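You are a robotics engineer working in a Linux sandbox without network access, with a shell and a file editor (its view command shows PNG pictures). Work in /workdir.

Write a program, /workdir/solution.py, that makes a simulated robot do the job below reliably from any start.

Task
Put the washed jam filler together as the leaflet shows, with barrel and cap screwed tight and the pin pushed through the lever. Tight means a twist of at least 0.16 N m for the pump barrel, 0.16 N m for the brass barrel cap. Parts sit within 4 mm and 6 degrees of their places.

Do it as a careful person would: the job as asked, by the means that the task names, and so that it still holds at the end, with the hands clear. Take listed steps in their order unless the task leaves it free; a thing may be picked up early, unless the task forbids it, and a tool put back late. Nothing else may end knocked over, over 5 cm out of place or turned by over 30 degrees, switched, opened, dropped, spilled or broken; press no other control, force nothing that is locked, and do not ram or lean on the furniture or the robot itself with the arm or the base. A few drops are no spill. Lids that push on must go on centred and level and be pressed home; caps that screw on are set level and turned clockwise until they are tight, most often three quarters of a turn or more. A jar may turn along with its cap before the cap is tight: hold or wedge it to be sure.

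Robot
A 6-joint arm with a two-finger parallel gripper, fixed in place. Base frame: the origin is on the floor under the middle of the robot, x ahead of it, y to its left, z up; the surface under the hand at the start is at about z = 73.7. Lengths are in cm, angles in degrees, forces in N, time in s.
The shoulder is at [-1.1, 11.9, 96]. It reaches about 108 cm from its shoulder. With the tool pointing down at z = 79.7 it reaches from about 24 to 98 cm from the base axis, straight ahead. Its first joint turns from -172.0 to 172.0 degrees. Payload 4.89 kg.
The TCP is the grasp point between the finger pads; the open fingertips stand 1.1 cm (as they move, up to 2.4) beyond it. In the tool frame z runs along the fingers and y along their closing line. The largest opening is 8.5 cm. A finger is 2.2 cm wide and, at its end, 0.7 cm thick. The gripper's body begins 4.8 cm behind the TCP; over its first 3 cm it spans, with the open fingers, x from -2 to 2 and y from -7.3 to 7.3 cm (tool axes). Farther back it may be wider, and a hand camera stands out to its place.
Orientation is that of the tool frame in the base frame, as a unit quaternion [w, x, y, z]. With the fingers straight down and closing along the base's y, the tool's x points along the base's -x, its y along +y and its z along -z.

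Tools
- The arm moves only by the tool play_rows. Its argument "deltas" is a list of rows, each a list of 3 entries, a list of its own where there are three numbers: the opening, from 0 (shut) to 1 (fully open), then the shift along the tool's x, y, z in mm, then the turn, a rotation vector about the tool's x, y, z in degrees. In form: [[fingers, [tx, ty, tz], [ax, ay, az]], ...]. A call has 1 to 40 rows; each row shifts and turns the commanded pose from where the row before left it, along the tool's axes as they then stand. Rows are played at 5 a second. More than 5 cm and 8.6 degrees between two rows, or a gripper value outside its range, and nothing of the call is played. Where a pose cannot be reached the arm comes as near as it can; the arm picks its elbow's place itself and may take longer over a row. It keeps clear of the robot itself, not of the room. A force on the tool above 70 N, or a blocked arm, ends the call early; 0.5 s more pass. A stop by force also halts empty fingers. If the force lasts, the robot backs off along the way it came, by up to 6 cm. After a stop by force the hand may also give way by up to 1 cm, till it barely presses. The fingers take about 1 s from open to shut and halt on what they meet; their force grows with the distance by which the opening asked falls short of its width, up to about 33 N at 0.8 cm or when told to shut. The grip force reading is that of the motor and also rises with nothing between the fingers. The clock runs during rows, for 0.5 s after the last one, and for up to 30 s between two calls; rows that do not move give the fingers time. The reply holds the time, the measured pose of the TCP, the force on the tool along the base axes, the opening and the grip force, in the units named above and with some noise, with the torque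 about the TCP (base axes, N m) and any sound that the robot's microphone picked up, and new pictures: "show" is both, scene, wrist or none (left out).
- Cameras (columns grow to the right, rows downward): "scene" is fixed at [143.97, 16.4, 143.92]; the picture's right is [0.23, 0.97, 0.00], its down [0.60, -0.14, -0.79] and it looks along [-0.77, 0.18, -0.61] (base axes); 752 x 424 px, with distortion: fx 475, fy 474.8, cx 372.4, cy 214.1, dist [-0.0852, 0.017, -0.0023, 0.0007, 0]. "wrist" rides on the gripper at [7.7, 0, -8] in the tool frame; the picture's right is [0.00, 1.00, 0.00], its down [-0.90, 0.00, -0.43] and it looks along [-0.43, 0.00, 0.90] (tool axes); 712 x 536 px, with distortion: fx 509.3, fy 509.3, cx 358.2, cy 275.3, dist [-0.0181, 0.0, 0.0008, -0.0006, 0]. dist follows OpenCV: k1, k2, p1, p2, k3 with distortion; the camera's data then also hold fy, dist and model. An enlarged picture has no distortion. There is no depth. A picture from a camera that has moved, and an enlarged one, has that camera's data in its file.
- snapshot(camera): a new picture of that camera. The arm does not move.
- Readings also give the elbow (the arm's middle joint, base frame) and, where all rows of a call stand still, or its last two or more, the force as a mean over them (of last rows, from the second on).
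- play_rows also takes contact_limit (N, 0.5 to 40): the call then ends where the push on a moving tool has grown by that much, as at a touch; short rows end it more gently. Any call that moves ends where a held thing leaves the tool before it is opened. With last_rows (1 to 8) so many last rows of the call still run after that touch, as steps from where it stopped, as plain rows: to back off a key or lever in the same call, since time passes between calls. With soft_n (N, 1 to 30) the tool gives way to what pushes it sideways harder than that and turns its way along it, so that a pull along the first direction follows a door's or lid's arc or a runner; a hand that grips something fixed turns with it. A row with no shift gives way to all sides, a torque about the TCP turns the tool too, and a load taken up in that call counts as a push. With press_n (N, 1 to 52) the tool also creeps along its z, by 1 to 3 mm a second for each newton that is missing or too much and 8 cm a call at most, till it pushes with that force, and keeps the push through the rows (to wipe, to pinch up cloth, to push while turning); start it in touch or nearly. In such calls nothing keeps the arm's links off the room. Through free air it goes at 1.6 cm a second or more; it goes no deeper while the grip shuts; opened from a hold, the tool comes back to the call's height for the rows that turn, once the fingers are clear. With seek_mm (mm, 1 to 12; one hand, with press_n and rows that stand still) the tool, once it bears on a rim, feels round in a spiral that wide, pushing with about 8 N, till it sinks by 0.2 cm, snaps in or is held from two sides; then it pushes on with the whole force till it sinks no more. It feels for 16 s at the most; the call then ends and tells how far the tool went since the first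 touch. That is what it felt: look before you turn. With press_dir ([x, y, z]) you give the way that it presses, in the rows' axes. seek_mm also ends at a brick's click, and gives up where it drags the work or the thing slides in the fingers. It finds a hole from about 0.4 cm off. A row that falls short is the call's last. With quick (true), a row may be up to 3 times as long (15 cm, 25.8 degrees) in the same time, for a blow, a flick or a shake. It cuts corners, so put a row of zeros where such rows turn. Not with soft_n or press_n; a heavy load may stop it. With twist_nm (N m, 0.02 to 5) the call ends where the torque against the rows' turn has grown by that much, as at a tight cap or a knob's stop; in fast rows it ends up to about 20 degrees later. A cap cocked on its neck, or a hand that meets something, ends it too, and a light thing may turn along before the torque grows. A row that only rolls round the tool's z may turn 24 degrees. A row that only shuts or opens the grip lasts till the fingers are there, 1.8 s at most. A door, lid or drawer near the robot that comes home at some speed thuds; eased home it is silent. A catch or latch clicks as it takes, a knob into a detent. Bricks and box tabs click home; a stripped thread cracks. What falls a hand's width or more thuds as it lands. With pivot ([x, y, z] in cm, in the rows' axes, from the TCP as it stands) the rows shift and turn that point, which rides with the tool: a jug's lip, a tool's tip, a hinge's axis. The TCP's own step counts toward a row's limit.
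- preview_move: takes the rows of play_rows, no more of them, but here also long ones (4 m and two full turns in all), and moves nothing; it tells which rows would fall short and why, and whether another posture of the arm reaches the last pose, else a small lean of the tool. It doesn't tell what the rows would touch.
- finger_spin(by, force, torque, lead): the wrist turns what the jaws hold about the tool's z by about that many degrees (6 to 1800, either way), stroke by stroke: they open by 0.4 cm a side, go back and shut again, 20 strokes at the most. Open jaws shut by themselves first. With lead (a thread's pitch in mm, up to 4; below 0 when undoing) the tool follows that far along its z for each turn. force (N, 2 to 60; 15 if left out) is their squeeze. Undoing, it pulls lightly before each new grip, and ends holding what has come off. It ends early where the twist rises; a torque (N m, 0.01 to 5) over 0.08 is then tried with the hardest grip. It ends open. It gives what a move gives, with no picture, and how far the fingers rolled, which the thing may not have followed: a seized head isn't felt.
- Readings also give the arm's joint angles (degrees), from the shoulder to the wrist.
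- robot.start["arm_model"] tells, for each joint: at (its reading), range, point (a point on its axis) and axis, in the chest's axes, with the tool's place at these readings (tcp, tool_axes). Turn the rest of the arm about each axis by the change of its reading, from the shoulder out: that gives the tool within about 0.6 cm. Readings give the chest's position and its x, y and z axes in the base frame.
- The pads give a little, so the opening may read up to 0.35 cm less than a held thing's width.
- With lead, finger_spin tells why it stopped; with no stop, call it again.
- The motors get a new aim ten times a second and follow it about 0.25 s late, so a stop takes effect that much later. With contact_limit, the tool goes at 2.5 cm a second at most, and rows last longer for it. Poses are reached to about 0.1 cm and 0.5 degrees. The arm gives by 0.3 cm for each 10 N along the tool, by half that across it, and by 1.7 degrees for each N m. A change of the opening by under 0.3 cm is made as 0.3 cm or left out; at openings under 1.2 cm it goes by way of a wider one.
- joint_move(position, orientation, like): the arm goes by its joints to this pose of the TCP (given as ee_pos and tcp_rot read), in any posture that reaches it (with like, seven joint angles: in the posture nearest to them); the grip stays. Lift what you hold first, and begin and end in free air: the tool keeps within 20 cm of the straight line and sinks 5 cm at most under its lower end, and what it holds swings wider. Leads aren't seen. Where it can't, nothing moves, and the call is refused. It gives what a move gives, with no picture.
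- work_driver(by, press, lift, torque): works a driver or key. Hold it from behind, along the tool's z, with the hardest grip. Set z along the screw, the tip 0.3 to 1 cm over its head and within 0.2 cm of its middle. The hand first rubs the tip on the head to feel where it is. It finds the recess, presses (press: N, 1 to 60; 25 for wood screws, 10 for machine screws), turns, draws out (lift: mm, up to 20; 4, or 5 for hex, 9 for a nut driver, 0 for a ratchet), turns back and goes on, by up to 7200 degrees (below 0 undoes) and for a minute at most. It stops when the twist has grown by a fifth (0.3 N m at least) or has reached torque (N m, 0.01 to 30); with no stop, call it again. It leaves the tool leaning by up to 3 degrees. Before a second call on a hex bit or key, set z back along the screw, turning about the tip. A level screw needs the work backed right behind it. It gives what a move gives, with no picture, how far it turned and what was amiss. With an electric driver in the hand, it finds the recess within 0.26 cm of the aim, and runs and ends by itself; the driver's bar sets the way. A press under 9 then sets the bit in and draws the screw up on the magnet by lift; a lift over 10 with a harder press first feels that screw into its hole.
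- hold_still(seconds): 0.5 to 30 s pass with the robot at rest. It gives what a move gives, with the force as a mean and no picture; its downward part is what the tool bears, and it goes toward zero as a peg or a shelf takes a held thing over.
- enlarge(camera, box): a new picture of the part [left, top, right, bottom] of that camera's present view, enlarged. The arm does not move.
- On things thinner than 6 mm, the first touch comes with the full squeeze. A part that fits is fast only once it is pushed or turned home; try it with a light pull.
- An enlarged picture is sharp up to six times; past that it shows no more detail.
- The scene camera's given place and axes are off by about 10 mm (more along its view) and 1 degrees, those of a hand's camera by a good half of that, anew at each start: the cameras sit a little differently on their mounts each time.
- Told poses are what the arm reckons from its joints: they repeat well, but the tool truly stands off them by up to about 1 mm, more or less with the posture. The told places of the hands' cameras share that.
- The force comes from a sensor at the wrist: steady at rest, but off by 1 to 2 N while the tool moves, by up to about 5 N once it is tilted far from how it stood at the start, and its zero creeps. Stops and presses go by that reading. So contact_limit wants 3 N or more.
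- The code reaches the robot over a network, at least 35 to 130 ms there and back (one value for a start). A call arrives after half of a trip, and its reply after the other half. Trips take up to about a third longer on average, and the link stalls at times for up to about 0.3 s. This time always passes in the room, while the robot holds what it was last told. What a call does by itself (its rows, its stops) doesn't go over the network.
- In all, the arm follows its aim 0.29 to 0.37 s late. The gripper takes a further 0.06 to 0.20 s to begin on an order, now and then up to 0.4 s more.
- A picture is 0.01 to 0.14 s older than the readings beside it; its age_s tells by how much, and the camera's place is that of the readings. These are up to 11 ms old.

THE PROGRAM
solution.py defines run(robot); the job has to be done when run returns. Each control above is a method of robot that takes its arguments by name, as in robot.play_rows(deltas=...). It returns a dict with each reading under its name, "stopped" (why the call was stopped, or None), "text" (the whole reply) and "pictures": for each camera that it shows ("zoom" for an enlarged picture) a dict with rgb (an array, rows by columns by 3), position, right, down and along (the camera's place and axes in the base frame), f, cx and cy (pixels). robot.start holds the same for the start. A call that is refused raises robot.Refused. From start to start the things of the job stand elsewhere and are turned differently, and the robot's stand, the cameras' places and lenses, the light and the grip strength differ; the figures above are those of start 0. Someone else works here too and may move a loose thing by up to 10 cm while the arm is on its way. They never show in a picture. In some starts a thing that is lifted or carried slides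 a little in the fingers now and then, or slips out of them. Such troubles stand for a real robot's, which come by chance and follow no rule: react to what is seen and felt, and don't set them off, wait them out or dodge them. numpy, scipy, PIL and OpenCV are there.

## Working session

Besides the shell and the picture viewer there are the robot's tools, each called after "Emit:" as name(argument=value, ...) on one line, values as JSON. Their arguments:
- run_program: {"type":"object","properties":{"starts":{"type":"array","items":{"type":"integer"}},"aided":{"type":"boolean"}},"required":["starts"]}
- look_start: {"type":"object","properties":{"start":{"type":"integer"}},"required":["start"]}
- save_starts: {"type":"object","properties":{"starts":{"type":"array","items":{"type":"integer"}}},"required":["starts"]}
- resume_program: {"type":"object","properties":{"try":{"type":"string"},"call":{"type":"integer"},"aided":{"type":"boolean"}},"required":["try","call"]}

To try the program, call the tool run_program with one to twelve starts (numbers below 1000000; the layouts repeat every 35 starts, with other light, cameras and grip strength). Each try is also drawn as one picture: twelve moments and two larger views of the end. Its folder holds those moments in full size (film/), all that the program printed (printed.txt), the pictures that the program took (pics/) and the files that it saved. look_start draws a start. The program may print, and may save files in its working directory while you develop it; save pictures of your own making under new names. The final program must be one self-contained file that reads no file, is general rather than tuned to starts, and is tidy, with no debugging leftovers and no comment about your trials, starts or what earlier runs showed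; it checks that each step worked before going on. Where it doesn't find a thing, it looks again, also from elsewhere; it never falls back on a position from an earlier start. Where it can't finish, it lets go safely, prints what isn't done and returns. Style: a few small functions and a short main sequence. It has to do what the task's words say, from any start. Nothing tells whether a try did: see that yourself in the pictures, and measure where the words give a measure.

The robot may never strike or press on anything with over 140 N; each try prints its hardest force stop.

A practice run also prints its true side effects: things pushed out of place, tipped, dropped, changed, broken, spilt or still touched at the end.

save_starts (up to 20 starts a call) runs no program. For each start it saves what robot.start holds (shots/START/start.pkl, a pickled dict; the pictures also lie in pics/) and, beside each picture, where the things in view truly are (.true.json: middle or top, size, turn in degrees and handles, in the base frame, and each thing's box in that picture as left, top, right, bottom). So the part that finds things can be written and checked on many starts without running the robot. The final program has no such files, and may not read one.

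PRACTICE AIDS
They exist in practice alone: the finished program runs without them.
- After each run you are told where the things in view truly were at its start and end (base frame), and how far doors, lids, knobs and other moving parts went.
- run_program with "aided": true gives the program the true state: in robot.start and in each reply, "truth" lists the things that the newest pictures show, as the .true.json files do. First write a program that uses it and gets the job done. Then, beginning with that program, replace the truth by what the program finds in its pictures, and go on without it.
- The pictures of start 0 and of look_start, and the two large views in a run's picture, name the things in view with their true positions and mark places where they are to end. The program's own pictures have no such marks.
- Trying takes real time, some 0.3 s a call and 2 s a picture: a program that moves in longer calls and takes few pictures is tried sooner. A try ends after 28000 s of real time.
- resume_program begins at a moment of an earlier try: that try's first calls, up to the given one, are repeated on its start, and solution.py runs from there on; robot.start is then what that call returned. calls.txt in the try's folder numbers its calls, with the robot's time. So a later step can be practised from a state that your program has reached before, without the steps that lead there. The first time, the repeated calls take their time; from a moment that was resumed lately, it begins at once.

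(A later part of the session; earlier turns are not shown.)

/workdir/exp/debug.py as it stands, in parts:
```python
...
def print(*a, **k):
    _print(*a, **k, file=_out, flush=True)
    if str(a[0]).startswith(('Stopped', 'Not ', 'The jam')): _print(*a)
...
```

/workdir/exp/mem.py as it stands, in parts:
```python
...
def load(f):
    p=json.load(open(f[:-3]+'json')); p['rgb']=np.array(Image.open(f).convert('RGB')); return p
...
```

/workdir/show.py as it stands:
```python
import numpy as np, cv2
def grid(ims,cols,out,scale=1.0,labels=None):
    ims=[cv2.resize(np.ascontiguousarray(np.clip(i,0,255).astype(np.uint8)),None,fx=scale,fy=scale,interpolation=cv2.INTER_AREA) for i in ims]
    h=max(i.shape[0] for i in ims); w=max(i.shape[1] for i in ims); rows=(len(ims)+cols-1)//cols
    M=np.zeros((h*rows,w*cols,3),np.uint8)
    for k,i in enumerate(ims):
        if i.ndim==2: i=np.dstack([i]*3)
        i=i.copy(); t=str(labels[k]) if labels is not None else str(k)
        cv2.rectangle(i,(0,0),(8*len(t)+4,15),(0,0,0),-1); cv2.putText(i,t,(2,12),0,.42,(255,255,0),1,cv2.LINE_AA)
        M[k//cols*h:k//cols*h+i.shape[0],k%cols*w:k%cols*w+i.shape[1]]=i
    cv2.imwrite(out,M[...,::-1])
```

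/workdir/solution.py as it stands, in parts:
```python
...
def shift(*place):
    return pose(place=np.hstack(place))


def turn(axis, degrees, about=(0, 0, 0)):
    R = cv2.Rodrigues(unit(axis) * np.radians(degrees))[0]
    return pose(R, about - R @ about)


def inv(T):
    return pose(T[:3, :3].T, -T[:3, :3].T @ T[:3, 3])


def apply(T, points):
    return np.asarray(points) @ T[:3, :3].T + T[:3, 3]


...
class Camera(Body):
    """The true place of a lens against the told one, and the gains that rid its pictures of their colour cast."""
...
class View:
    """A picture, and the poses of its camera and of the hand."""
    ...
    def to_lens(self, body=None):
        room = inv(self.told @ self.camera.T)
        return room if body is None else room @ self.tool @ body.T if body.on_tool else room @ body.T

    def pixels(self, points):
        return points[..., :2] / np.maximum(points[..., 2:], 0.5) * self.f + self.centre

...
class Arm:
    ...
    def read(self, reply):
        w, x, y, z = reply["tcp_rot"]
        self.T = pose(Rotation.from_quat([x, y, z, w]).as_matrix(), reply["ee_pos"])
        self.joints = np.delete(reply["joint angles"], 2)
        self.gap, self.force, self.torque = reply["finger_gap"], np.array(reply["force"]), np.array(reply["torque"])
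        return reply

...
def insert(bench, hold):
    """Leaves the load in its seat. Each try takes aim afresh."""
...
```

View /workdir/v/a.png

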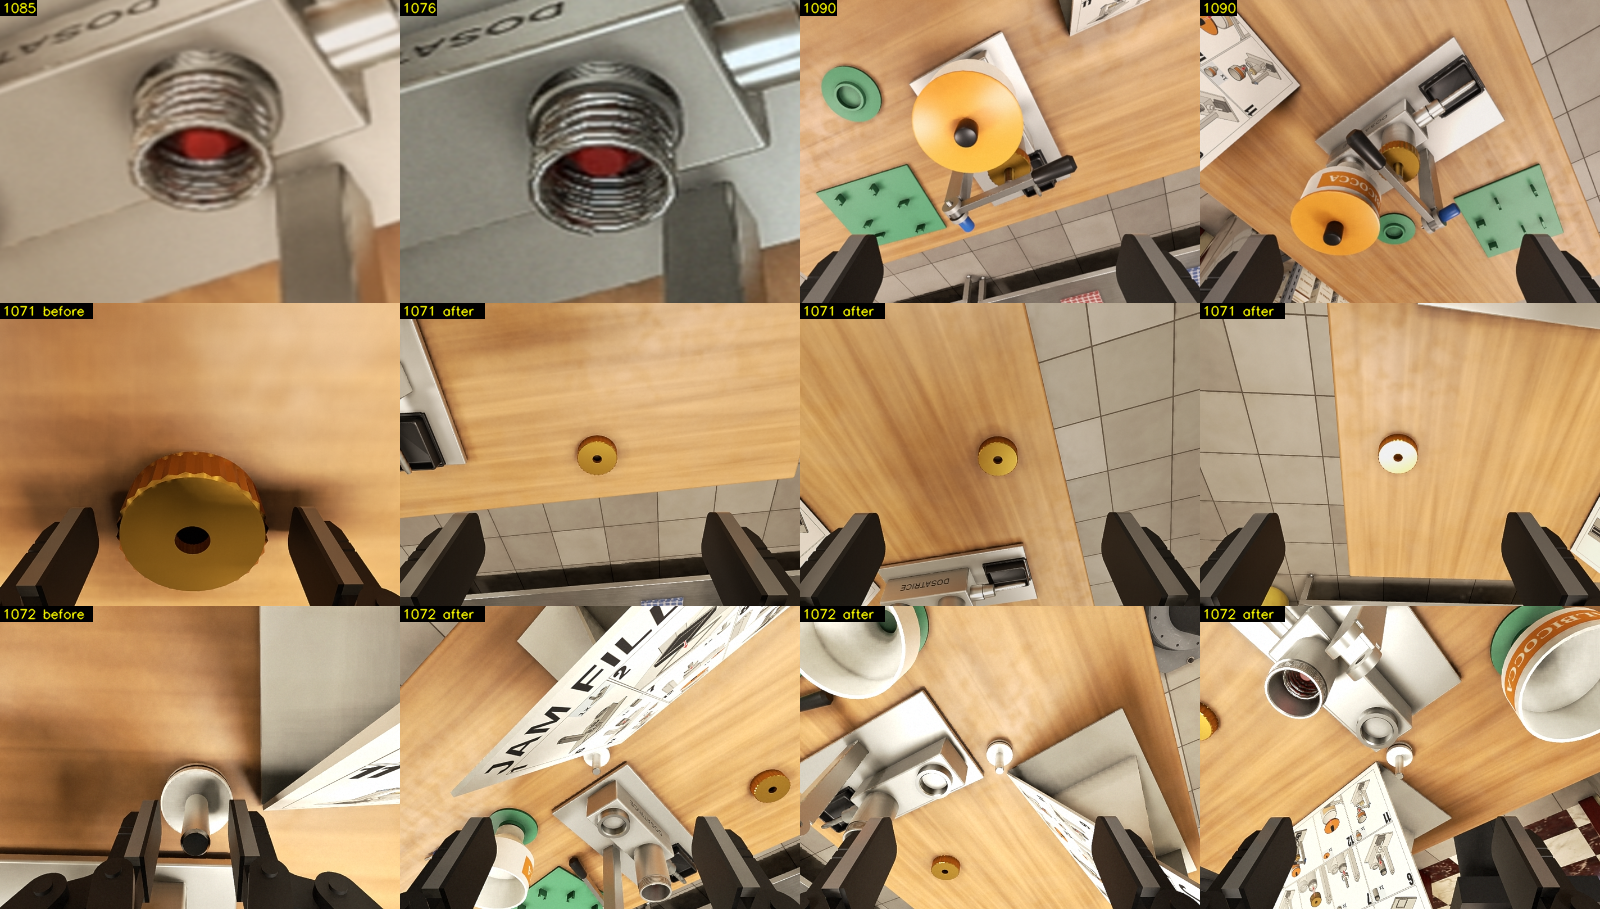

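Emit:
run_program(starts=[1091,1092,1094,1095,1096,1097,1099,1100,1101,1102,1103,1118], aided=false)

```text
start 1091: the program ran to its end; ended at 1398 s after 542 calls; force stops 0; side effects: none; picture: runs/050_start1091/film.png
truly, at the start (base frame, cm): jam filler base middle [62.1, 36.5, 82.2], turned 131.0 degrees; black drip pan middle [39.9, 45.1, 74.0], turned 41.0 degrees; filling nozzle middle [84.9, 10.1, 74.8], turned 151.0 degrees; red valve middle [61.5, 51.3, 74.7], turned 112.0 degrees; pump spring middle [47.0, 65.5, 74.9], turned 62.0 degrees; white piston middle [52.6, 55.7, 75.9], turned 114.0 degrees; pump lever middle [74.6, 29.2, 74.0], turned -131.0 degrees; pivot pin middle [87.0, 33.1, 73.8], turned -134.0 degrees; jam hopper middle [48.3, 16.9, 79.1], turned -107.0 degrees; orange hopper lid middle [59.9, -0.7, 74.7], turned -72.0 degrees; pump barrel middle [33.6, 63.4, 75.5], turned 93.0 degrees; brass barrel cap middle [50.5, 42.6, 73.9], turned -138.0 degrees; jam filler leaflet middle [22.6, 38.1, 86.3], turned 136.0 degrees
truly, at the end (base frame, cm): jam filler base middle [62.1, 36.4, 82.2], turned 131.0 degrees; black drip pan middle [68.1, 44.4, 75.2], turned 131.0 degrees; filling nozzle middle [66.8, 43.2, 77.5], turned 132.0 degrees; white piston middle [60.6, 37.7, 86.7], turned 100.0 degrees; pump lever middle [60.6, 37.4, 90.1], turned 133.0 degrees; pivot pin middle [66.1, 32.7, 90.1], turned 132.0 degrees; jam hopper middle [53.3, 31.4, 85.1], turned -107.0 degrees; orange hopper lid middle [53.3, 31.4, 92.0], turned -32.0 degrees; pump barrel middle [60.5, 37.7, 82.6], turned 107.0 degrees; brass barrel cap middle [60.5, 37.7, 85.9], turned -125.0 degrees; green hopper stand middle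 [65.1, 15.8, 73.8], turned 131.0 degrees; green drying rack middle [83.8, 20.3, 74.4], turned 131.0 degrees
Setback: a move ended early (stopped in row 20: the held thing left the tool; the commanded pose is now the measured one).
Setback: a move ended early (stopped in row 14: the held thing left the tool; the commanded pose is now the measured one).
The jam filler is put together.

start 1092: the program ran to its end; ended at 567 s after 268 calls; force stops 0; side effects: jf valve on the floor; picture: runs/050_start1092/film.png
truly, at the start (base frame, cm): jam filler base middle [22.6, 80.4, 84.1], turned 170.0 degrees; black drip pan middle [-15.0, 75.1, 75.9], turned -81.0 degrees; filling nozzle middle [40.5, 86.1, 76.1], turned 128.0 degrees; red valve middle [9.1, 93.5, 76.6], turned -141.0 degrees; pump spring middle [-1.0, 71.8, 76.8], turned 146.0 degrees; white piston middle [-13.9, 83.9, 77.8], turned -148.0 degrees; pump lever middle [57.2, 76.4, 76.5], turned 50.0 degrees; pivot pin middle [39.5, 73.8, 75.8], turned -29.0 degrees; jam hopper middle [38.8, 51.0, 81.0], turned 149.0 degrees; orange hopper lid middle [59.6, 59.8, 76.6], turned 55.0 degrees; pump barrel middle [22.6, 56.3, 77.4], turned 53.0 degrees; brass barrel cap middle [7.0, 75.2, 75.8], turned -10.0 degrees; jam filler leaflet middle [-7.8, 53.7, 88.2], turned 170.0 degrees
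truly, at the end (base frame, cm): jam filler base middle [22.6, 80.4, 84.1], turned 170.0 degrees; black drip pan middle [22.4, 90.3, 77.1], turned -10.0 degrees; filling nozzle middle [22.0, 88.6, 79.4], turned 171.0 degrees; pump spring middle [-1.0, 71.8, 76.8], turned 146.0 degrees; white piston middle [-13.9, 83.9, 77.8], turned -148.0 degrees; pump lever middle [57.2, 76.4, 76.5], turned 50.0 degrees; pivot pin middle [39.5, 73.8, 75.8], turned -29.0 degrees; jam hopper middle [38.8, 51.0, 81.0], turned 149.0 degrees; orange hopper lid middle [59.6, 59.8, 76.6], turned 55.0 degrees; pump barrel middle [22.6, 56.3, 77.4], turned 53.0 degrees; brass barrel cap middle [7.0, 75.2, 75.8], turned -10.0 degrees; jam filler leaflet middle [-7.8, 53.7, 88.2], turned 170.0 degrees
Setback: a move ended early (stopped in row 4: the held thing left the tool; the commanded pose is now the measured one).
Setback: the valve was not found.
Setback: the valve was not found.
Setback: the valve was not found.
Stopped: the valve was not found.
Not fitted: valve, spring, barrel, piston, cap, lever, pin, hopper, lid.

start 1094: the program ran to its end; ended at 1326 s after 530 calls; force stops 0; side effects: none; picture: runs/050_start1094/film.png
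truly, at the start (base frame, cm): jam filler base middle [21.5, 77.7, 83.7], turned 178.0 degrees; black drip pan middle [-18.9, 81.4, 75.4], turned 70.0 degrees; filling nozzle middle [38.4, 83.6, 76.2], turned 118.0 degrees; red valve middle [6.9, 84.2, 76.1], turned 88.0 degrees; pump spring middle [-2.0, 86.4, 76.3], turned -85.0 degrees; white piston middle [4.2, 66.2, 77.4], turned -115.0 degrees; pump lever middle [50.3, 79.5, 75.5], turned -167.0 degrees; pivot pin middle [48.0, 84.5, 75.9], turned 82.0 degrees; jam hopper middle [37.3, 69.1, 81.0], turned -179.0 degrees; orange hopper lid middle [56.7, 61.2, 76.2], turned -121.0 degrees; pump barrel middle [5.1, 77.0, 77.0], turned 120.0 degrees; brass barrel cap middle [-4.9, 73.3, 75.4], turned 119.0 degrees
truly, at the end (base frame, cm): jam filler base middle [21.5, 77.7, 83.7], turned 178.0 degrees; black drip pan middle [19.9, 87.6, 76.6], turned -2.0 degrees; filling nozzle middle [19.9, 85.8, 78.9], turned 179.0 degrees; white piston middle [19.6, 77.4, 88.2], turned -123.0 degrees; pump lever middle [19.7, 77.5, 91.6], turned 177.0 degrees; pivot pin middle [27.0, 78.0, 91.6], turned -180.0 degrees; jam hopper middle [19.1, 67.9, 86.5], turned -165.0 degrees; orange hopper lid middle [19.2, 67.8, 93.5], turned -93.0 degrees; pump barrel middle [19.5, 77.5, 84.1], turned 176.0 degrees; brass barrel cap middle [19.5, 77.5, 87.3], turned 92.0 degrees; green hopper stand middle [37.3, 69.1, 75.2], turned -179.0 degrees
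Setback: a move ended early (stopped in row 18: the held thing left the tool; the commanded pose is now the measured one).
The jam filler is put together.

start 1095: the program ran to its end; ended at 1250 s after 495 calls; force stops 0; side effects: none; picture: runs/050_start1095/film.png
truly, at the start (base frame, cm): jam filler base middle [59.1, 51.7, 83.7], turned -41.0 degrees; black drip pan middle [35.0, 57.7, 75.4], turned 50.0 degrees; filling nozzle middle [80.4, 47.0, 75.7], turned 56.0 degrees; red valve middle [38.7, 50.9, 76.1], turned 3.0 degrees; pump spring middle [47.0, 73.3, 76.3], turned -41.0 degrees; white piston middle [24.5, 54.5, 77.4], turned -162.0 degrees; pump lever middle [96.0, 21.9, 75.5], turned 23.0 degrees; pivot pin middle [75.7, 24.4, 75.3], turned 12.0 degrees; jam hopper middle [45.0, 23.7, 80.5], turned 83.0 degrees; orange hopper lid middle [73.7, 8.4, 76.2], turned 112.0 degrees; pump barrel middle [35.0, 75.4, 77.0], turned 60.0 degrees; brass barrel cap middle [43.3, 63.3, 75.4], turned -12.0 degrees; green hopper stand middle [52.4, 22.3, 75.2], turned 115.0 degrees
truly, at the end (base frame, cm): jam filler base middle [59.1, 51.6, 83.7], turned -41.0 degrees; black drip pan middle [54.2, 43.1, 76.6], turned -42.0 degrees; filling nozzle middle [55.3, 44.3, 78.9], turned -40.0 degrees; white piston middle [60.9, 50.6, 88.2], turned 173.0 degrees; pump lever middle [60.6, 50.6, 91.6], turned -43.0 degrees; pivot pin middle [54.7, 54.9, 91.6], turned 139.0 degrees; jam hopper middle [67.2, 57.7, 86.5], turned 106.0 degrees; orange hopper lid middle [67.2, 57.7, 93.5], turned 152.0 degrees; pump barrel middle [60.9, 50.6, 84.1], turned -85.0 degrees; brass barrel cap middle [60.9, 50.6, 87.4], turned -38.0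 degrees; green drying rack middle [85.6, 33.0, 75.9], turned 148.0 degrees
Setback: the fingers missed the nozzle.
The jam filler is put together.

start 1096: the program ran to its end; ended at 1299 s after 495 calls; force stops 0; side effects: none; picture: runs/050_start1096/film.png
truly, at the start (base frame, cm): jam filler base middle [23.7, 65.2, 83.5], turned -178.0 degrees; black drip pan middle [8.3, 60.7, 75.3], turned 56.0 degrees; filling nozzle middle [35.2, 67.5, 75.5], turned 174.0 degrees; red valve middle [0.8, 73.2, 76.0], turned 78.0 degrees; pump spring middle [7.7, 74.1, 76.2], turned -176.0 degrees; white piston middle [-3.4, 61.4, 77.2], turned 107.0 degrees; pump lever middle [56.3, 63.9, 75.3], turned 5.0 degrees; pivot pin middle [49.0, 82.9, 75.2], turned -74.0 degrees; jam hopper middle [35.6, 37.0, 80.4], turned -67.0 degrees; orange hopper lid middle [61.7, 39.9, 76.0], turned 161.0 degrees; pump barrel middle [-12.8, 51.9, 76.8], turned 133.0 degrees; brass barrel cap middle [-15.4, 76.1, 75.2], turned 6.0 degrees; jam filler leaflet middle [-5.2, 35.4, 87.6], turned 178.0 degrees; green hopper stand middle [41.6, 54.6, 75.1], turned -178.0 degrees
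truly, at the end (base frame, cm): jam filler base middle [23.7, 65.2, 83.5], turned -178.0 degrees; black drip pan middle [21.2, 74.9, 76.5], turned 2.0 degrees; filling nozzle middle [21.3, 73.1, 78.8], turned -177.0 degrees; white piston middle [21.7, 64.8, 88.0], turned 82.0 degrees; pump lever middle [21.9, 64.7, 91.4], turned -177.0 degrees; pivot pin middle [29.1, 66.0, 91.4], turned -179.0 degrees; jam hopper middle [22.1, 55.2, 86.4], turned -40.0 degrees; orange hopper lid middle [22.1, 55.1, 93.3], turned -158.0 degrees; pump barrel middle [21.7, 64.8, 83.9], turned -38.0 degrees; brass barrel cap middle [21.7, 64.8, 87.2], turned -13.0 degrees; green hopper stand middle [41.6, 54.6, 75.1], turned -178.0 degrees; green drying rack middle [51.0, 72.8, 75.7], turned -175.0 degrees
Setback: the fingers missed the pin.
The jam filler is put together.

start 1097: the program ran to its end; ended at 1444 s after 581 calls; force stops 0; side effects: none; picture: runs/050_start1097/film.png
truly, at the start (base frame, cm): jam filler base middle [34.7, 65.2, 83.6], turned 177.0 degrees; black drip pan middle [14.5, 58.2, 75.4], turned -1.0 degrees; filling nozzle middle [49.7, 75.2, 75.6], turned -10.0 degrees; red valve middle [9.8, 74.5, 76.1], turned -138.0 degrees; pump spring middle [5.7, 65.9, 76.3], turned -108.0 degrees; white piston middle [14.8, 85.0, 77.3], turned -19.0 degrees; pump lever middle [69.7, 78.1, 75.7], turned -156.0 degrees; pivot pin middle [55.4, 85.2, 75.3], turned 71.0 degrees; jam hopper middle [53.9, 41.8, 80.5], turned 84.0 degrees; orange hopper lid middle [77.7, 44.8, 76.1], turned 179.0 degrees; pump barrel middle [18.8, 72.7, 76.9], turned 156.0 degrees; brass barrel cap middle [7.5, 83.0, 75.3], turned -178.0 degrees;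 jam filler leaflet middle [7.8, 41.3, 87.7], turned 173.0 degrees; green hopper stand middle [54.8, 55.9, 75.2], turned 174.0 degrees
truly, at the end (base frame, cm): jam filler base middle [34.7, 65.3, 83.6], turned 177.0 degrees; black drip pan middle [33.2, 75.1, 76.6], turned -3.0 degrees; filling nozzle middle [33.1, 73.4, 78.9], turned 178.0 degrees; white piston middle [32.7, 65.1, 88.1], turned -34.0 degrees; pump lever middle [32.9, 64.9, 91.5], turned 177.0 degrees; pivot pin middle [40.2, 65.5, 91.5], turned 178.0 degrees; jam hopper middle [32.1, 55.6, 86.5], turned 102.0 degrees; orange hopper lid middle [32.1, 55.6, 93.4], turned -146.0 degrees; pump barrel middle [32.7, 65.0, 84.0], turned -178.0 degrees; brass barrel cap middle [32.7, 65.0, 87.3], turned 163.0 degrees; jam filler leaflet middle [7.6, 40.6, 87.7], turned 175.0 degrees
Setback: the spring is no longer where it was.
The jam filler is put together.

start 1099: the program ran to its end; ended at 1391 s after 544 calls; force stops 0; side effects: none; picture: runs/050_start1099/film.png
truly, at the start (base frame, cm): jam filler base middle [31.4, 77.5, 82.6], turned -178.0 degrees; black drip pan middle [-9.0, 70.5, 74.3], turned 159.0 degrees; filling nozzle middle [28.9, 52.5, 74.6], turned 16.0 degrees; red valve middle [1.2, 88.4, 75.0], turned 137.0 degrees; pump spring middle [11.8, 80.3, 75.2], turned -111.0 degrees; white piston middle [11.5, 87.7, 76.3], turned -116.0 degrees; pump lever middle [70.7, 75.1, 74.8], turned 155.0 degrees; pivot pin middle [62.9, 85.8, 74.8], turned 117.0 degrees; jam hopper middle [40.8, 47.7, 79.4], turned -174.0 degrees; orange hopper lid middle [59.2, 49.1, 75.1], turned -92.0 degrees; pump barrel middle [11.5, 70.1, 75.9], turned -175.0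 degrees; brass barrel cap middle [0.3, 81.6, 74.3], turned -162.0 degrees; jam filler leaflet middle [0.9, 48.1, 86.7], turned 179.0 degrees
truly, at the end (base frame, cm): jam filler base middle [31.4, 77.4, 82.6], turned -178.0 degrees; black drip pan middle [29.1, 87.1, 75.5], turned -178.0 degrees; filling nozzle middle [29.1, 85.4, 77.9], turned -178.0 degrees; white piston middle [29.4, 77.0, 87.1], turned -132.0 degrees; pump lever middle [29.6, 77.2, 90.5], turned -179.0 degrees; pivot pin middle [36.8, 78.1, 90.5], turned 179.0 degrees; jam hopper middle [29.6, 67.5, 85.5], turned -161.0 degrees; orange hopper lid middle [29.6, 67.4, 92.4], turned -58.0 degrees; pump barrel middle [29.4, 77.0, 83.0], turned 22.0 degrees; brass barrel cap middle [29.4, 77.0, 86.3], turned -176.0 degrees; jam filler leaflet middle [0.7, 47.8, 86.7], turned 180.0 degrees
The jam filler is put together.

start 1100: the program ran to its end; ended at 1115 s after 454 calls; force stops 0; side effects: none; picture: runs/050_start1100/film.png
truly, at the start (base frame, cm): jam filler base middle [58.7, 33.6, 84.1], turned 141.0 degrees; black drip pan middle [34.1, 55.3, 75.9], turned -157.0 degrees; filling nozzle middle [88.1, 17.3, 76.7], turned 20.0 degrees; red valve middle [55.2, 60.0, 76.6], turned 131.0 degrees; pump spring middle [37.8, 65.0, 76.8], turned 85.0 degrees; white piston middle [38.9, 45.6, 77.8], turned -110.0 degrees; pump lever middle [64.8, -1.2, 76.0], turned -42.0 degrees; pivot pin middle [75.6, 30.9, 75.8], turned -69.0 degrees; jam hopper middle [64.2, 13.6, 81.5], turned 129.0 degrees; orange hopper lid middle [74.0, 3.0, 76.6], turned 133.0 degrees; pump barrel middle [36.8, 36.8, 77.4], turned -30.0 degrees; brass barrel cap middle [47.6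, 48.3, 75.8], turned 78.0 degrees; jam filler leaflet middle [20.1, 34.4, 88.3], turned 132.0 degrees
truly, at the end (base frame, cm): jam filler base middle [58.7, 33.6, 84.1], turned 141.0 degrees; black drip pan middle [63.2, 42.4, 77.1], turned 141.0 degrees; filling nozzle middle [62.3, 41.1, 79.4], turned 139.0 degrees; white piston middle [56.8, 34.6, 88.6], turned -130.0 degrees; pump lever middle [57.0, 34.5, 92.1], turned 141.0 degrees; pivot pin middle [63.2, 30.5, 92.1], turned 140.0 degrees; jam hopper middle [50.9, 27.3, 87.0], turned 144.0 degrees; orange hopper lid middle [50.9, 27.3, 94.0], turned 162.0 degrees; pump barrel middle [56.9, 34.6, 84.5], turned 151.0 degrees; brass barrel cap middle [56.9, 34.6, 87.8], turned 67.0 degrees; green hopper stand middle [64.2, 13.6, 75.7], turned 129.0 degrees; green drying rack middle [85.4, 15.1, 76.3], turned 126.0 degrees
The jam filler is put together.

start 1101: the program ran to its end; ended at 1603 s after 620 calls; force stops 0; side effects: none; picture: runs/050_start1101/film.png
truly, at the start (base frame, cm): jam filler base middle [22.5, 72.6, 84.0], turned -1.0 degrees; black drip pan middle [2.3, 60.8, 75.8], turned -146.0 degrees; filling nozzle middle [46.7, 91.1, 76.0], turned -97.0 degrees; red valve middle [35.6, 79.9, 76.5], turned -176.0 degrees; pump spring middle [20.0, 93.5, 76.7], turned 124.0 degrees; white piston middle [-1.2, 70.3, 77.7], turned -72.0 degrees; pump lever middle [60.0, 75.0, 76.2], turned -10.0 degrees; pivot pin middle [36.9, 71.9, 75.7], turned -152.0 degrees; jam hopper middle [41.7, 57.3, 80.9], turned 21.0 degrees; orange hopper lid middle [59.6, 56.0, 76.5], turned -119.0 degrees; pump barrel middle [5.1, 90.9, 77.3], turned -150.0 degrees; brass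 barrel cap middle [1.2, 81.6, 75.7], turned 102.0 degrees; jam filler leaflet middle [-6.9, 45.3, 88.1], turned 179.0 degrees
truly, at the end (base frame, cm): jam filler base middle [22.5, 72.6, 84.0], turned -1.0 degrees; black drip pan middle [24.2, 62.9, 77.0], turned 179.0 degrees; filling nozzle middle [24.3, 64.5, 79.3], turned -3.0 degrees; white piston middle [24.4, 72.9, 88.5], turned -98.0 degrees; pump lever middle [24.2, 72.9, 91.9], turned -1.0 degrees; pivot pin middle [16.9, 72.2, 91.9], turned 0.0 degrees; jam hopper middle [24.7, 82.4, 86.9], turned 38.0 degrees; orange hopper lid middle [24.7, 82.2, 93.8], turned -81.0 degrees; pump barrel middle [24.5, 72.9, 84.4], turned 147.0 degrees; brass barrel cap middle [24.5, 72.9, 87.7], turned 83.0 degrees; jam filler leaflet middle [-7.0, 45.1, 88.1], turned 179.0 degrees
Setback: the piston did not come up.
Setback: a move ended early (stopped in row 8: the held thing left the tool; the commanded pose is now the measured one).
Setback: a move ended early (stopped in row 11: the held thing left the tool; the commanded pose is now the measured one).
The jam filler is put together.

start 1102: the program ran to its end; ended at 1262 s after 492 calls; force stops 0; side effects: none; picture: runs/050_start1102/film.png
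truly, at the start (base frame, cm): jam filler base middle [21.9, 67.7, 83.0], turned 173.0 degrees; black drip pan middle [-6.3, 64.8, 74.8], turned -63.0 degrees; filling nozzle middle [39.7, 89.6, 75.0], turned 70.0 degrees; red valve middle [7.5, 72.7, 75.5], turned 73.0 degrees; pump spring middle [1.9, 64.4, 75.7], turned -91.0 degrees; white piston middle [-7.6, 74.7, 76.7], turned -123.0 degrees; pump lever middle [58.4, 77.2, 75.2], turned 4.0 degrees; pivot pin middle [41.7, 50.7, 74.7], turned -122.0 degrees; jam hopper middle [42.9, 60.8, 80.4], turned 168.0 degrees; orange hopper lid middle [61.8, 45.4, 75.5], turned 172.0 degrees; pump barrel middle [1.0, 82.6, 76.3], turned 31.0 degrees; brass barrel cap middle [-17.7, 82.5, 74.7], turned 9.0 degrees; jam filler leaflet middle [-14.1, 45.5, 87.2], turned 179.0 degrees
truly, at the end (base frame, cm): jam filler base middle [21.9, 67.7, 83.0], turned 173.0 degrees; black drip pan middle [21.2, 77.6, 76.0], turned -7.0 degrees; filling nozzle middle [21.0, 75.9, 78.3], turned 171.0 degrees; white piston middle [19.9, 67.6, 87.5], turned -155.0 degrees; pump lever middle [20.2, 67.7, 91.0], turned 172.0 degrees; pivot pin middle [27.5, 67.5, 91.0], turned 173.0 degrees; jam hopper middle [18.8, 58.3, 85.9], turned -167.0 degrees; orange hopper lid middle [18.7, 58.3, 92.9], turned -154.0 degrees; pump barrel middle [19.9, 67.6, 83.4], turned 29.0 degrees; brass barrel cap middle [19.9, 67.6, 86.7], turned -24.0 degrees
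The jam filler is put together.

start 1103: the program ran to its end; ended at 1500 s after 618 calls; force stops 0; side effects: none; picture: runs/050_start1103/film.png
truly, at the start (base frame, cm): jam filler base middle [31.6, 65.6, 82.3], turned 173.0 degrees; black drip pan middle [-2.3, 60.2, 74.1], turned 84.0 degrees; filling nozzle middle [48.6, 70.2, 74.3], turned 77.0 degrees; red valve middle [15.9, 69.1, 74.8], turned -133.0 degrees; pump spring middle [12.6, 77.8, 75.0], turned 44.0 degrees; white piston middle [8.9, 65.4, 76.0], turned -47.0 degrees; pump lever middle [68.5, 61.7, 74.0], turned -164.0 degrees; pivot pin middle [57.4, 60.1, 74.0], turned -71.0 degrees; jam hopper middle [42.6, 39.5, 79.2], turned 142.0 degrees; orange hopper lid middle [66.2, 49.0, 74.8], turned -21.0 degrees; pump barrel middle [12.5, 56.4, 75.6], turned -72.0 degrees; brass barrel cap middle [-3.6, 71.2, 74.0], turned -142.0 degrees; green hopper stand middle [50.2, 54.3, 73.9], turned -154.0 degrees
truly, at the end (base frame, cm): jam filler base middle [31.6, 65.6, 82.3], turned 173.0 degrees; black drip pan middle [30.7, 75.5, 75.3], turned -7.0 degrees; filling nozzle middle [30.5, 73.8, 77.6], turned 174.0 degrees; white piston middle [29.5, 65.5, 86.8], turned -63.0 degrees; pump lever middle [29.7, 65.5, 90.2], turned 173.0 degrees; pivot pin middle [37.1, 65.5, 90.2], turned 173.0 degrees; jam hopper middle [28.3, 56.1, 85.2], turned 171.0 degrees; orange hopper lid middle [28.4, 56.1, 92.1], turned 1.0 degrees; pump barrel middle [29.5, 65.5, 82.7], turned 173.0 degrees; brass barrel cap middle [29.5, 65.5, 86.0], turned -179.0 degrees; green hopper stand middle [50.2, 54.3, 73.9], turned -154.0 degrees; green drying rack middle [60.9, 72.6, 74.5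], turned -176.0 degrees
Setback: a move ended early (stopped in row 8: the held thing left the tool; the commanded pose is now the measured one).
Setback: the fingers missed the lever.
The jam filler is put together.

start 1118: the program ran to its end; ended at 1320 s after 503 calls; force stops 0; side effects: none; picture: runs/050_start1118/film.png
truly, at the start (base frame, cm): jam filler base middle [29.3, 67.2, 83.3], turned -169.0 degrees; black drip pan middle [7.8, 53.2, 75.0], turned -151.0 degrees; filling nozzle middle [65.8, 70.0, 75.9], turned -122.0 degrees; red valve middle [11.5, 62.2, 75.7], turned 39.0 degrees; pump spring middle [-3.6, 82.6, 75.9], turned 21.0 degrees; white piston middle [-7.8, 57.8, 77.0], turned -96.0 degrees; pump lever middle [46.4, 68.1, 75.1], turned -90.0 degrees; pivot pin middle [72.3, 77.5, 74.9], turned 23.0 degrees; jam hopper middle [49.6, 48.6, 80.6], turned -153.0 degrees; orange hopper lid middle [68.8, 49.4, 75.8], turned -26.0 degrees; pump barrel middle [10.4, 76.7, 76.6], turned -169.0 degrees; brass barrel cap middle [-0.3, 73.3, 75.0], turned 83.0 degrees; jam filler leaflet middle [1.3, 38.1, 87.4], turned 175.0 degrees; green hopper stand middle [49.6, 48.6, 74.8], turned -153.0 degrees
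truly, at the end (base frame, cm): jam filler base middle [29.3, 67.2, 83.3], turned -169.0 degrees; black drip pan middle [25.5, 76.4, 76.2], turned -169.0 degrees; filling nozzle middle [25.8, 74.7, 78.6], turned -169.0 degrees; white piston middle [27.4, 66.4, 87.8], turned -124.0 degrees; pump lever middle [27.6, 66.5, 91.2], turned -169.0 degrees; pivot pin middle [34.6, 68.7, 91.2], turned -168.0 degrees; jam hopper middle [29.2, 57.1, 86.2], turned -128.0 degrees; orange hopper lid middle [29.2, 57.2, 93.1], turned 1.0 degrees; pump barrel middle [27.4, 66.5, 83.7], turned 49.0 degrees; brass barrel cap middle [27.4, 66.5, 87.0], turned 68.0 degrees; jam filler leaflet middle [-0.2, 39.0, 87.4], turned 175.0 degrees
The jam filler is put together.
```

```bash
cd /workdir && cat > exp/final050.py <<'E'
import numpy as np,glob,json,sys
exec(open('/workdir/solution.py').read())
sys.path.insert(0,'/workdir')
from show import grid
R={1091:"62.1 36.4 82.2 131 68.1 44.4 75.2 66.8 43.2 77.5 60.6 37.7 86.7 60.6 37.4 90.1 66.1 32.7 90.1 53.3 31.4 85.1 53.3 31.4 92.0 60.5 37.7 82.6 60.5 37.7 85.9",
1094:"21.5 77.7 83.7 178 19.9 87.6 76.6 19.9 85.8 78.9 19.6 77.4 88.2 19.7 77.5 91.6 27.0 78.0 91.6 19.1 67.9 86.5 19.2 67.8 93.5 19.5 77.5 84.1 19.5 77.5 87.3",
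1095:"59.1 51.6 83.7 -41 54.2 43.1 76.6 55.3 44.3 78.9 60.9 50.6 88.2 60.6 50.6 91.6 54.7 54.9 91.6 67.2 57.7 86.5 67.2 57.7 93.5 60.9 50.6 84.1 60.9 50.6 87.4",
1096:"23.7 65.2 83.5 -178 21.2 74.9 76.5 21.3 73.1 78.8 21.7 64.8 88.0 21.9 64.7 91.4 29.1 66.0 91.4 22.1 55.2 86.4 22.1 55.1 93.3 21.7 64.8 83.9 21.7 64.8 87.2",
1097:"34.7 65.3 83.6 177 33.2 75.1 76.6 33.1 73.4 78.9 32.7 65.1 88.1 32.9 64.9 91.5 40.2 65.5 91.5 32.1 55.6 86.5 32.1 55.6 93.4 32.7 65.0 84.0 32.7 65.0 87.3",
1099:"31.4 77.4 82.6 -178 29.1 87.1 75.5 29.1 85.4 77.9 29.4 77.0 87.1 29.6 77.2 90.5 36.8 78.1 90.5 29.6 67.5 85.5 29.6 67.4 92.4 29.4 77.0 83.0 29.4 77.0 86.3",
1100:"58.7 33.6 84.1 141 63.2 42.4 77.1 62.3 41.1 79.4 56.8 34.6 88.6 57.0 34.5 92.1 63.2 30.5 92.1 50.9 27.3 87.0 50.9 27.3 94.0 56.9 34.6 84.5 56.9 34.6 87.8",
1101:"22.5 72.6 84.0 -1 24.2 62.9 77.0 24.3 64.5 79.3 24.4 72.9 88.5 24.2 72.9 91.9 16.9 72.2 91.9 24.7 82.4 86.9 24.7 82.2 93.8 24.5 72.9 84.4 24.5 72.9 87.7",
1102:"21.9 67.7 83.0 173 21.2 77.6 76.0 21.0 75.9 78.3 19.9 67.6 87.5 20.2 67.7 91.0 27.5 67.5 91.0 18.8 58.3 85.9 18.7 58.3 92.9 19.9 67.6 83.4 19.9 67.6 86.7",
1103:"31.6 65.6 82.3 173 30.7 75.5 75.3 30.5 73.8 77.6 29.5 65.5 86.8 29.7 65.5 90.2 37.1 65.5 90.2 28.3 56.1 85.2 28.4 56.1 92.1 29.5 65.5 82.7 29.5 65.5 86.0",
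1118:"29.3 67.2 83.3 -169 25.5 76.4 76.2 25.8 74.7 78.6 27.4 66.4 87.8 27.6 66.5 91.2 34.6 68.7 91.2 29.2 57.1 86.2 29.2 57.2 93.1 27.4 66.5 83.7 27.4 66.5 87.0"}
N='pan nozzle piston lever pin hopper lid barrel cap'.split(); A=[]; ims=[]
pics=lambda s:sorted(glob.glob(f'runs/050_start{s}/pics/*_zoom.png'))
for s,t in R.items():
    v=np.array(t.split(),float); T=shift(v[:3])@turn(Z,v[3])@shift(2,.35,-9.15); A.append(apply(inv(T),v[4:].reshape(-1,3))); best=[]
    for f in pics(s)[18:120]:
        p=json.load(open(f[:-3]+'json')); p['rgb']=cv2.imread(f)[...,::-1].copy(); w=View(p,Camera(),np.eye(4),8.5)
        c=apply(w.to_lens(),apply(T,[0,0,8.5])); u=w.pixels(c)
        if not(33<c[2]<52 and np.linalg.norm(u-w.centre)<70): continue
        r=w.f*5/c[2]; k=125/r; im=cv2.warpAffine(w.rgb,np.array([[k,0,125-k*u[0]],[0,k,125-k*u[1]]]),(250,250),flags=cv2.INTER_CUBIC)
        a=im[80:170,80:170].astype(int)
        if np.sum((a[...,0]>1.8*a[...,1])&(a[...,0]>80)&(a[...,2]>.6*a[...,1]))>100: best.append(im)
    ims.append(best[-1])
A=np.array(A); np.set_printoptions(precision=2,suppress=True)
for k,n in enumerate(N):
    p=globals()[n]; seat=apply(p.seat,p.shape.middle); d=np.linalg.norm(A[:,k]-seat,axis=1)
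    print(f'{n:7} seat',seat,'mean',A[:,k].mean(0),f'worst {d.max():.2f} at',list(R)[d.argmax()])
grid(ims,6,'v/a.png',.8,[str(s) for s in R])
C=open('runs/050_start1092/calls.txt').read().split('\n'); c=[int(l.split()[0]) for l in C if 'hold_still' in l][0]; print(C[c-7:c+3])
n=sum('enlarge' in l for l in C[:c]); F=pics(1092)[n-5:n+3]
grid([cv2.imread(f)[...,::-1].copy() for f in F],4,'v/b.png',.55,[f[-12:-9] for f in F])
E
python3 exp/final050.py
```

```text
pan     seat [  0.   -10.11   2.  ] mean [ -0.01 -10.08   2.11] worst 0.22 at 1096
nozzle  seat [ 0.   -8.3   4.52] mean [-0.01 -8.38  4.43] worst 0.23 at 1094
piston  seat [ 0.  -0.  13.6] mean [-0.01  0.01 13.65] worst 0.14 at 1100
lever   seat [-0.07  0.   17.1 ] mean [-0.21 -0.02 17.07] worst 0.29 at 1102
pin     seat [-7.5  -0.82 17.1 ] mean [-7.48 -0.85 17.07] worst 0.17 at 1096
hopper  seat [ 0.    9.51 11.98] mean [ 0.05  9.5  12.03] worst 0.18 at 1102
lid     seat [ 0.    9.51 19.01] mean [ 0.04  9.5  18.97] worst 0.23 at 1101
barrel  seat [0.  0.  9.4] mean [ 0.01 -0.    9.55] worst 0.17 at 1094
cap     seat [ 0.    0.   12.66] mean [ 0.01 -0.   12.84] worst 0.21 at 1095
['99 258.2 s play_rows', '100 258.2 s enlarge', '101 260.2 s play_rows', '102 262.4 s play_rows', '103 262.5 s enlarge', '104 264.3 s play_rows', '105 265.8 s hold_still', '106 267.5 s play_rows', '107 269.7 s play_rows', '108 272.0 s play_rows']
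```

View /workdir/v/a.png

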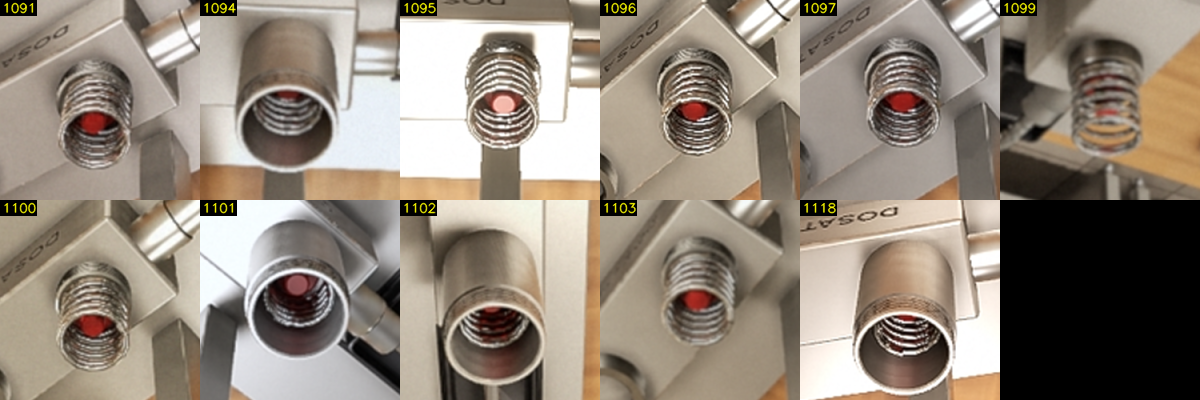

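View /workdir/v/b.png

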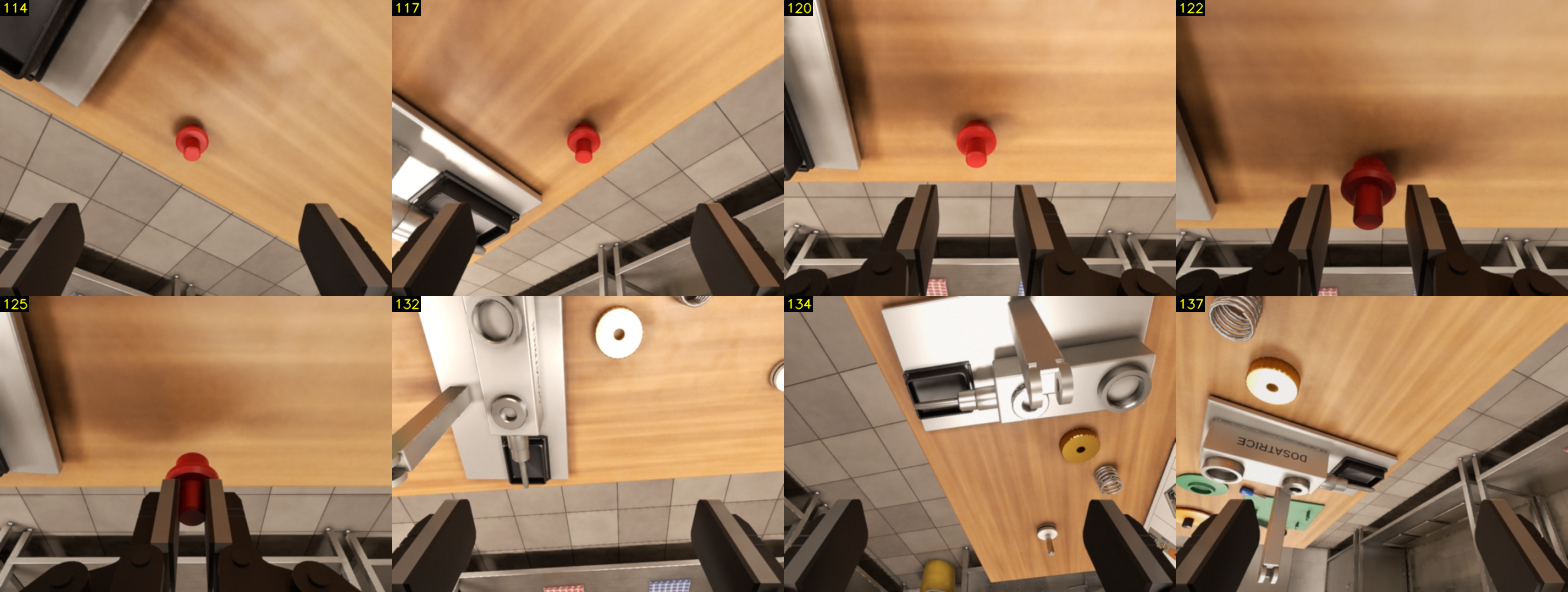

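```bash
cd /workdir && cmp solution.py runs/049_start1085/solution.py && cmp solution.py runs/050_start1118/solution.py && echo identical; grep -nE "truth|pickle|open\(|imread|imwrite|debug" solution.py; grep -n "^import\|^from\|print(" solution.py
```

```text
identical
6:import collections
7:import contextlib
8:import copy
9:import functools
10:import itertools
12:import cv2
13:import numpy as np
14:from scipy.spatial.transform import Rotation
1920:            print(f"Setback: {failure}.")
1934:        print(f"Not tidied up: {failure}.")
1945:        print(f"Stopped: {failure}.")
1948:    print(f"Not fitted: {missing}." if missing else "The jam filler is put together.")
```

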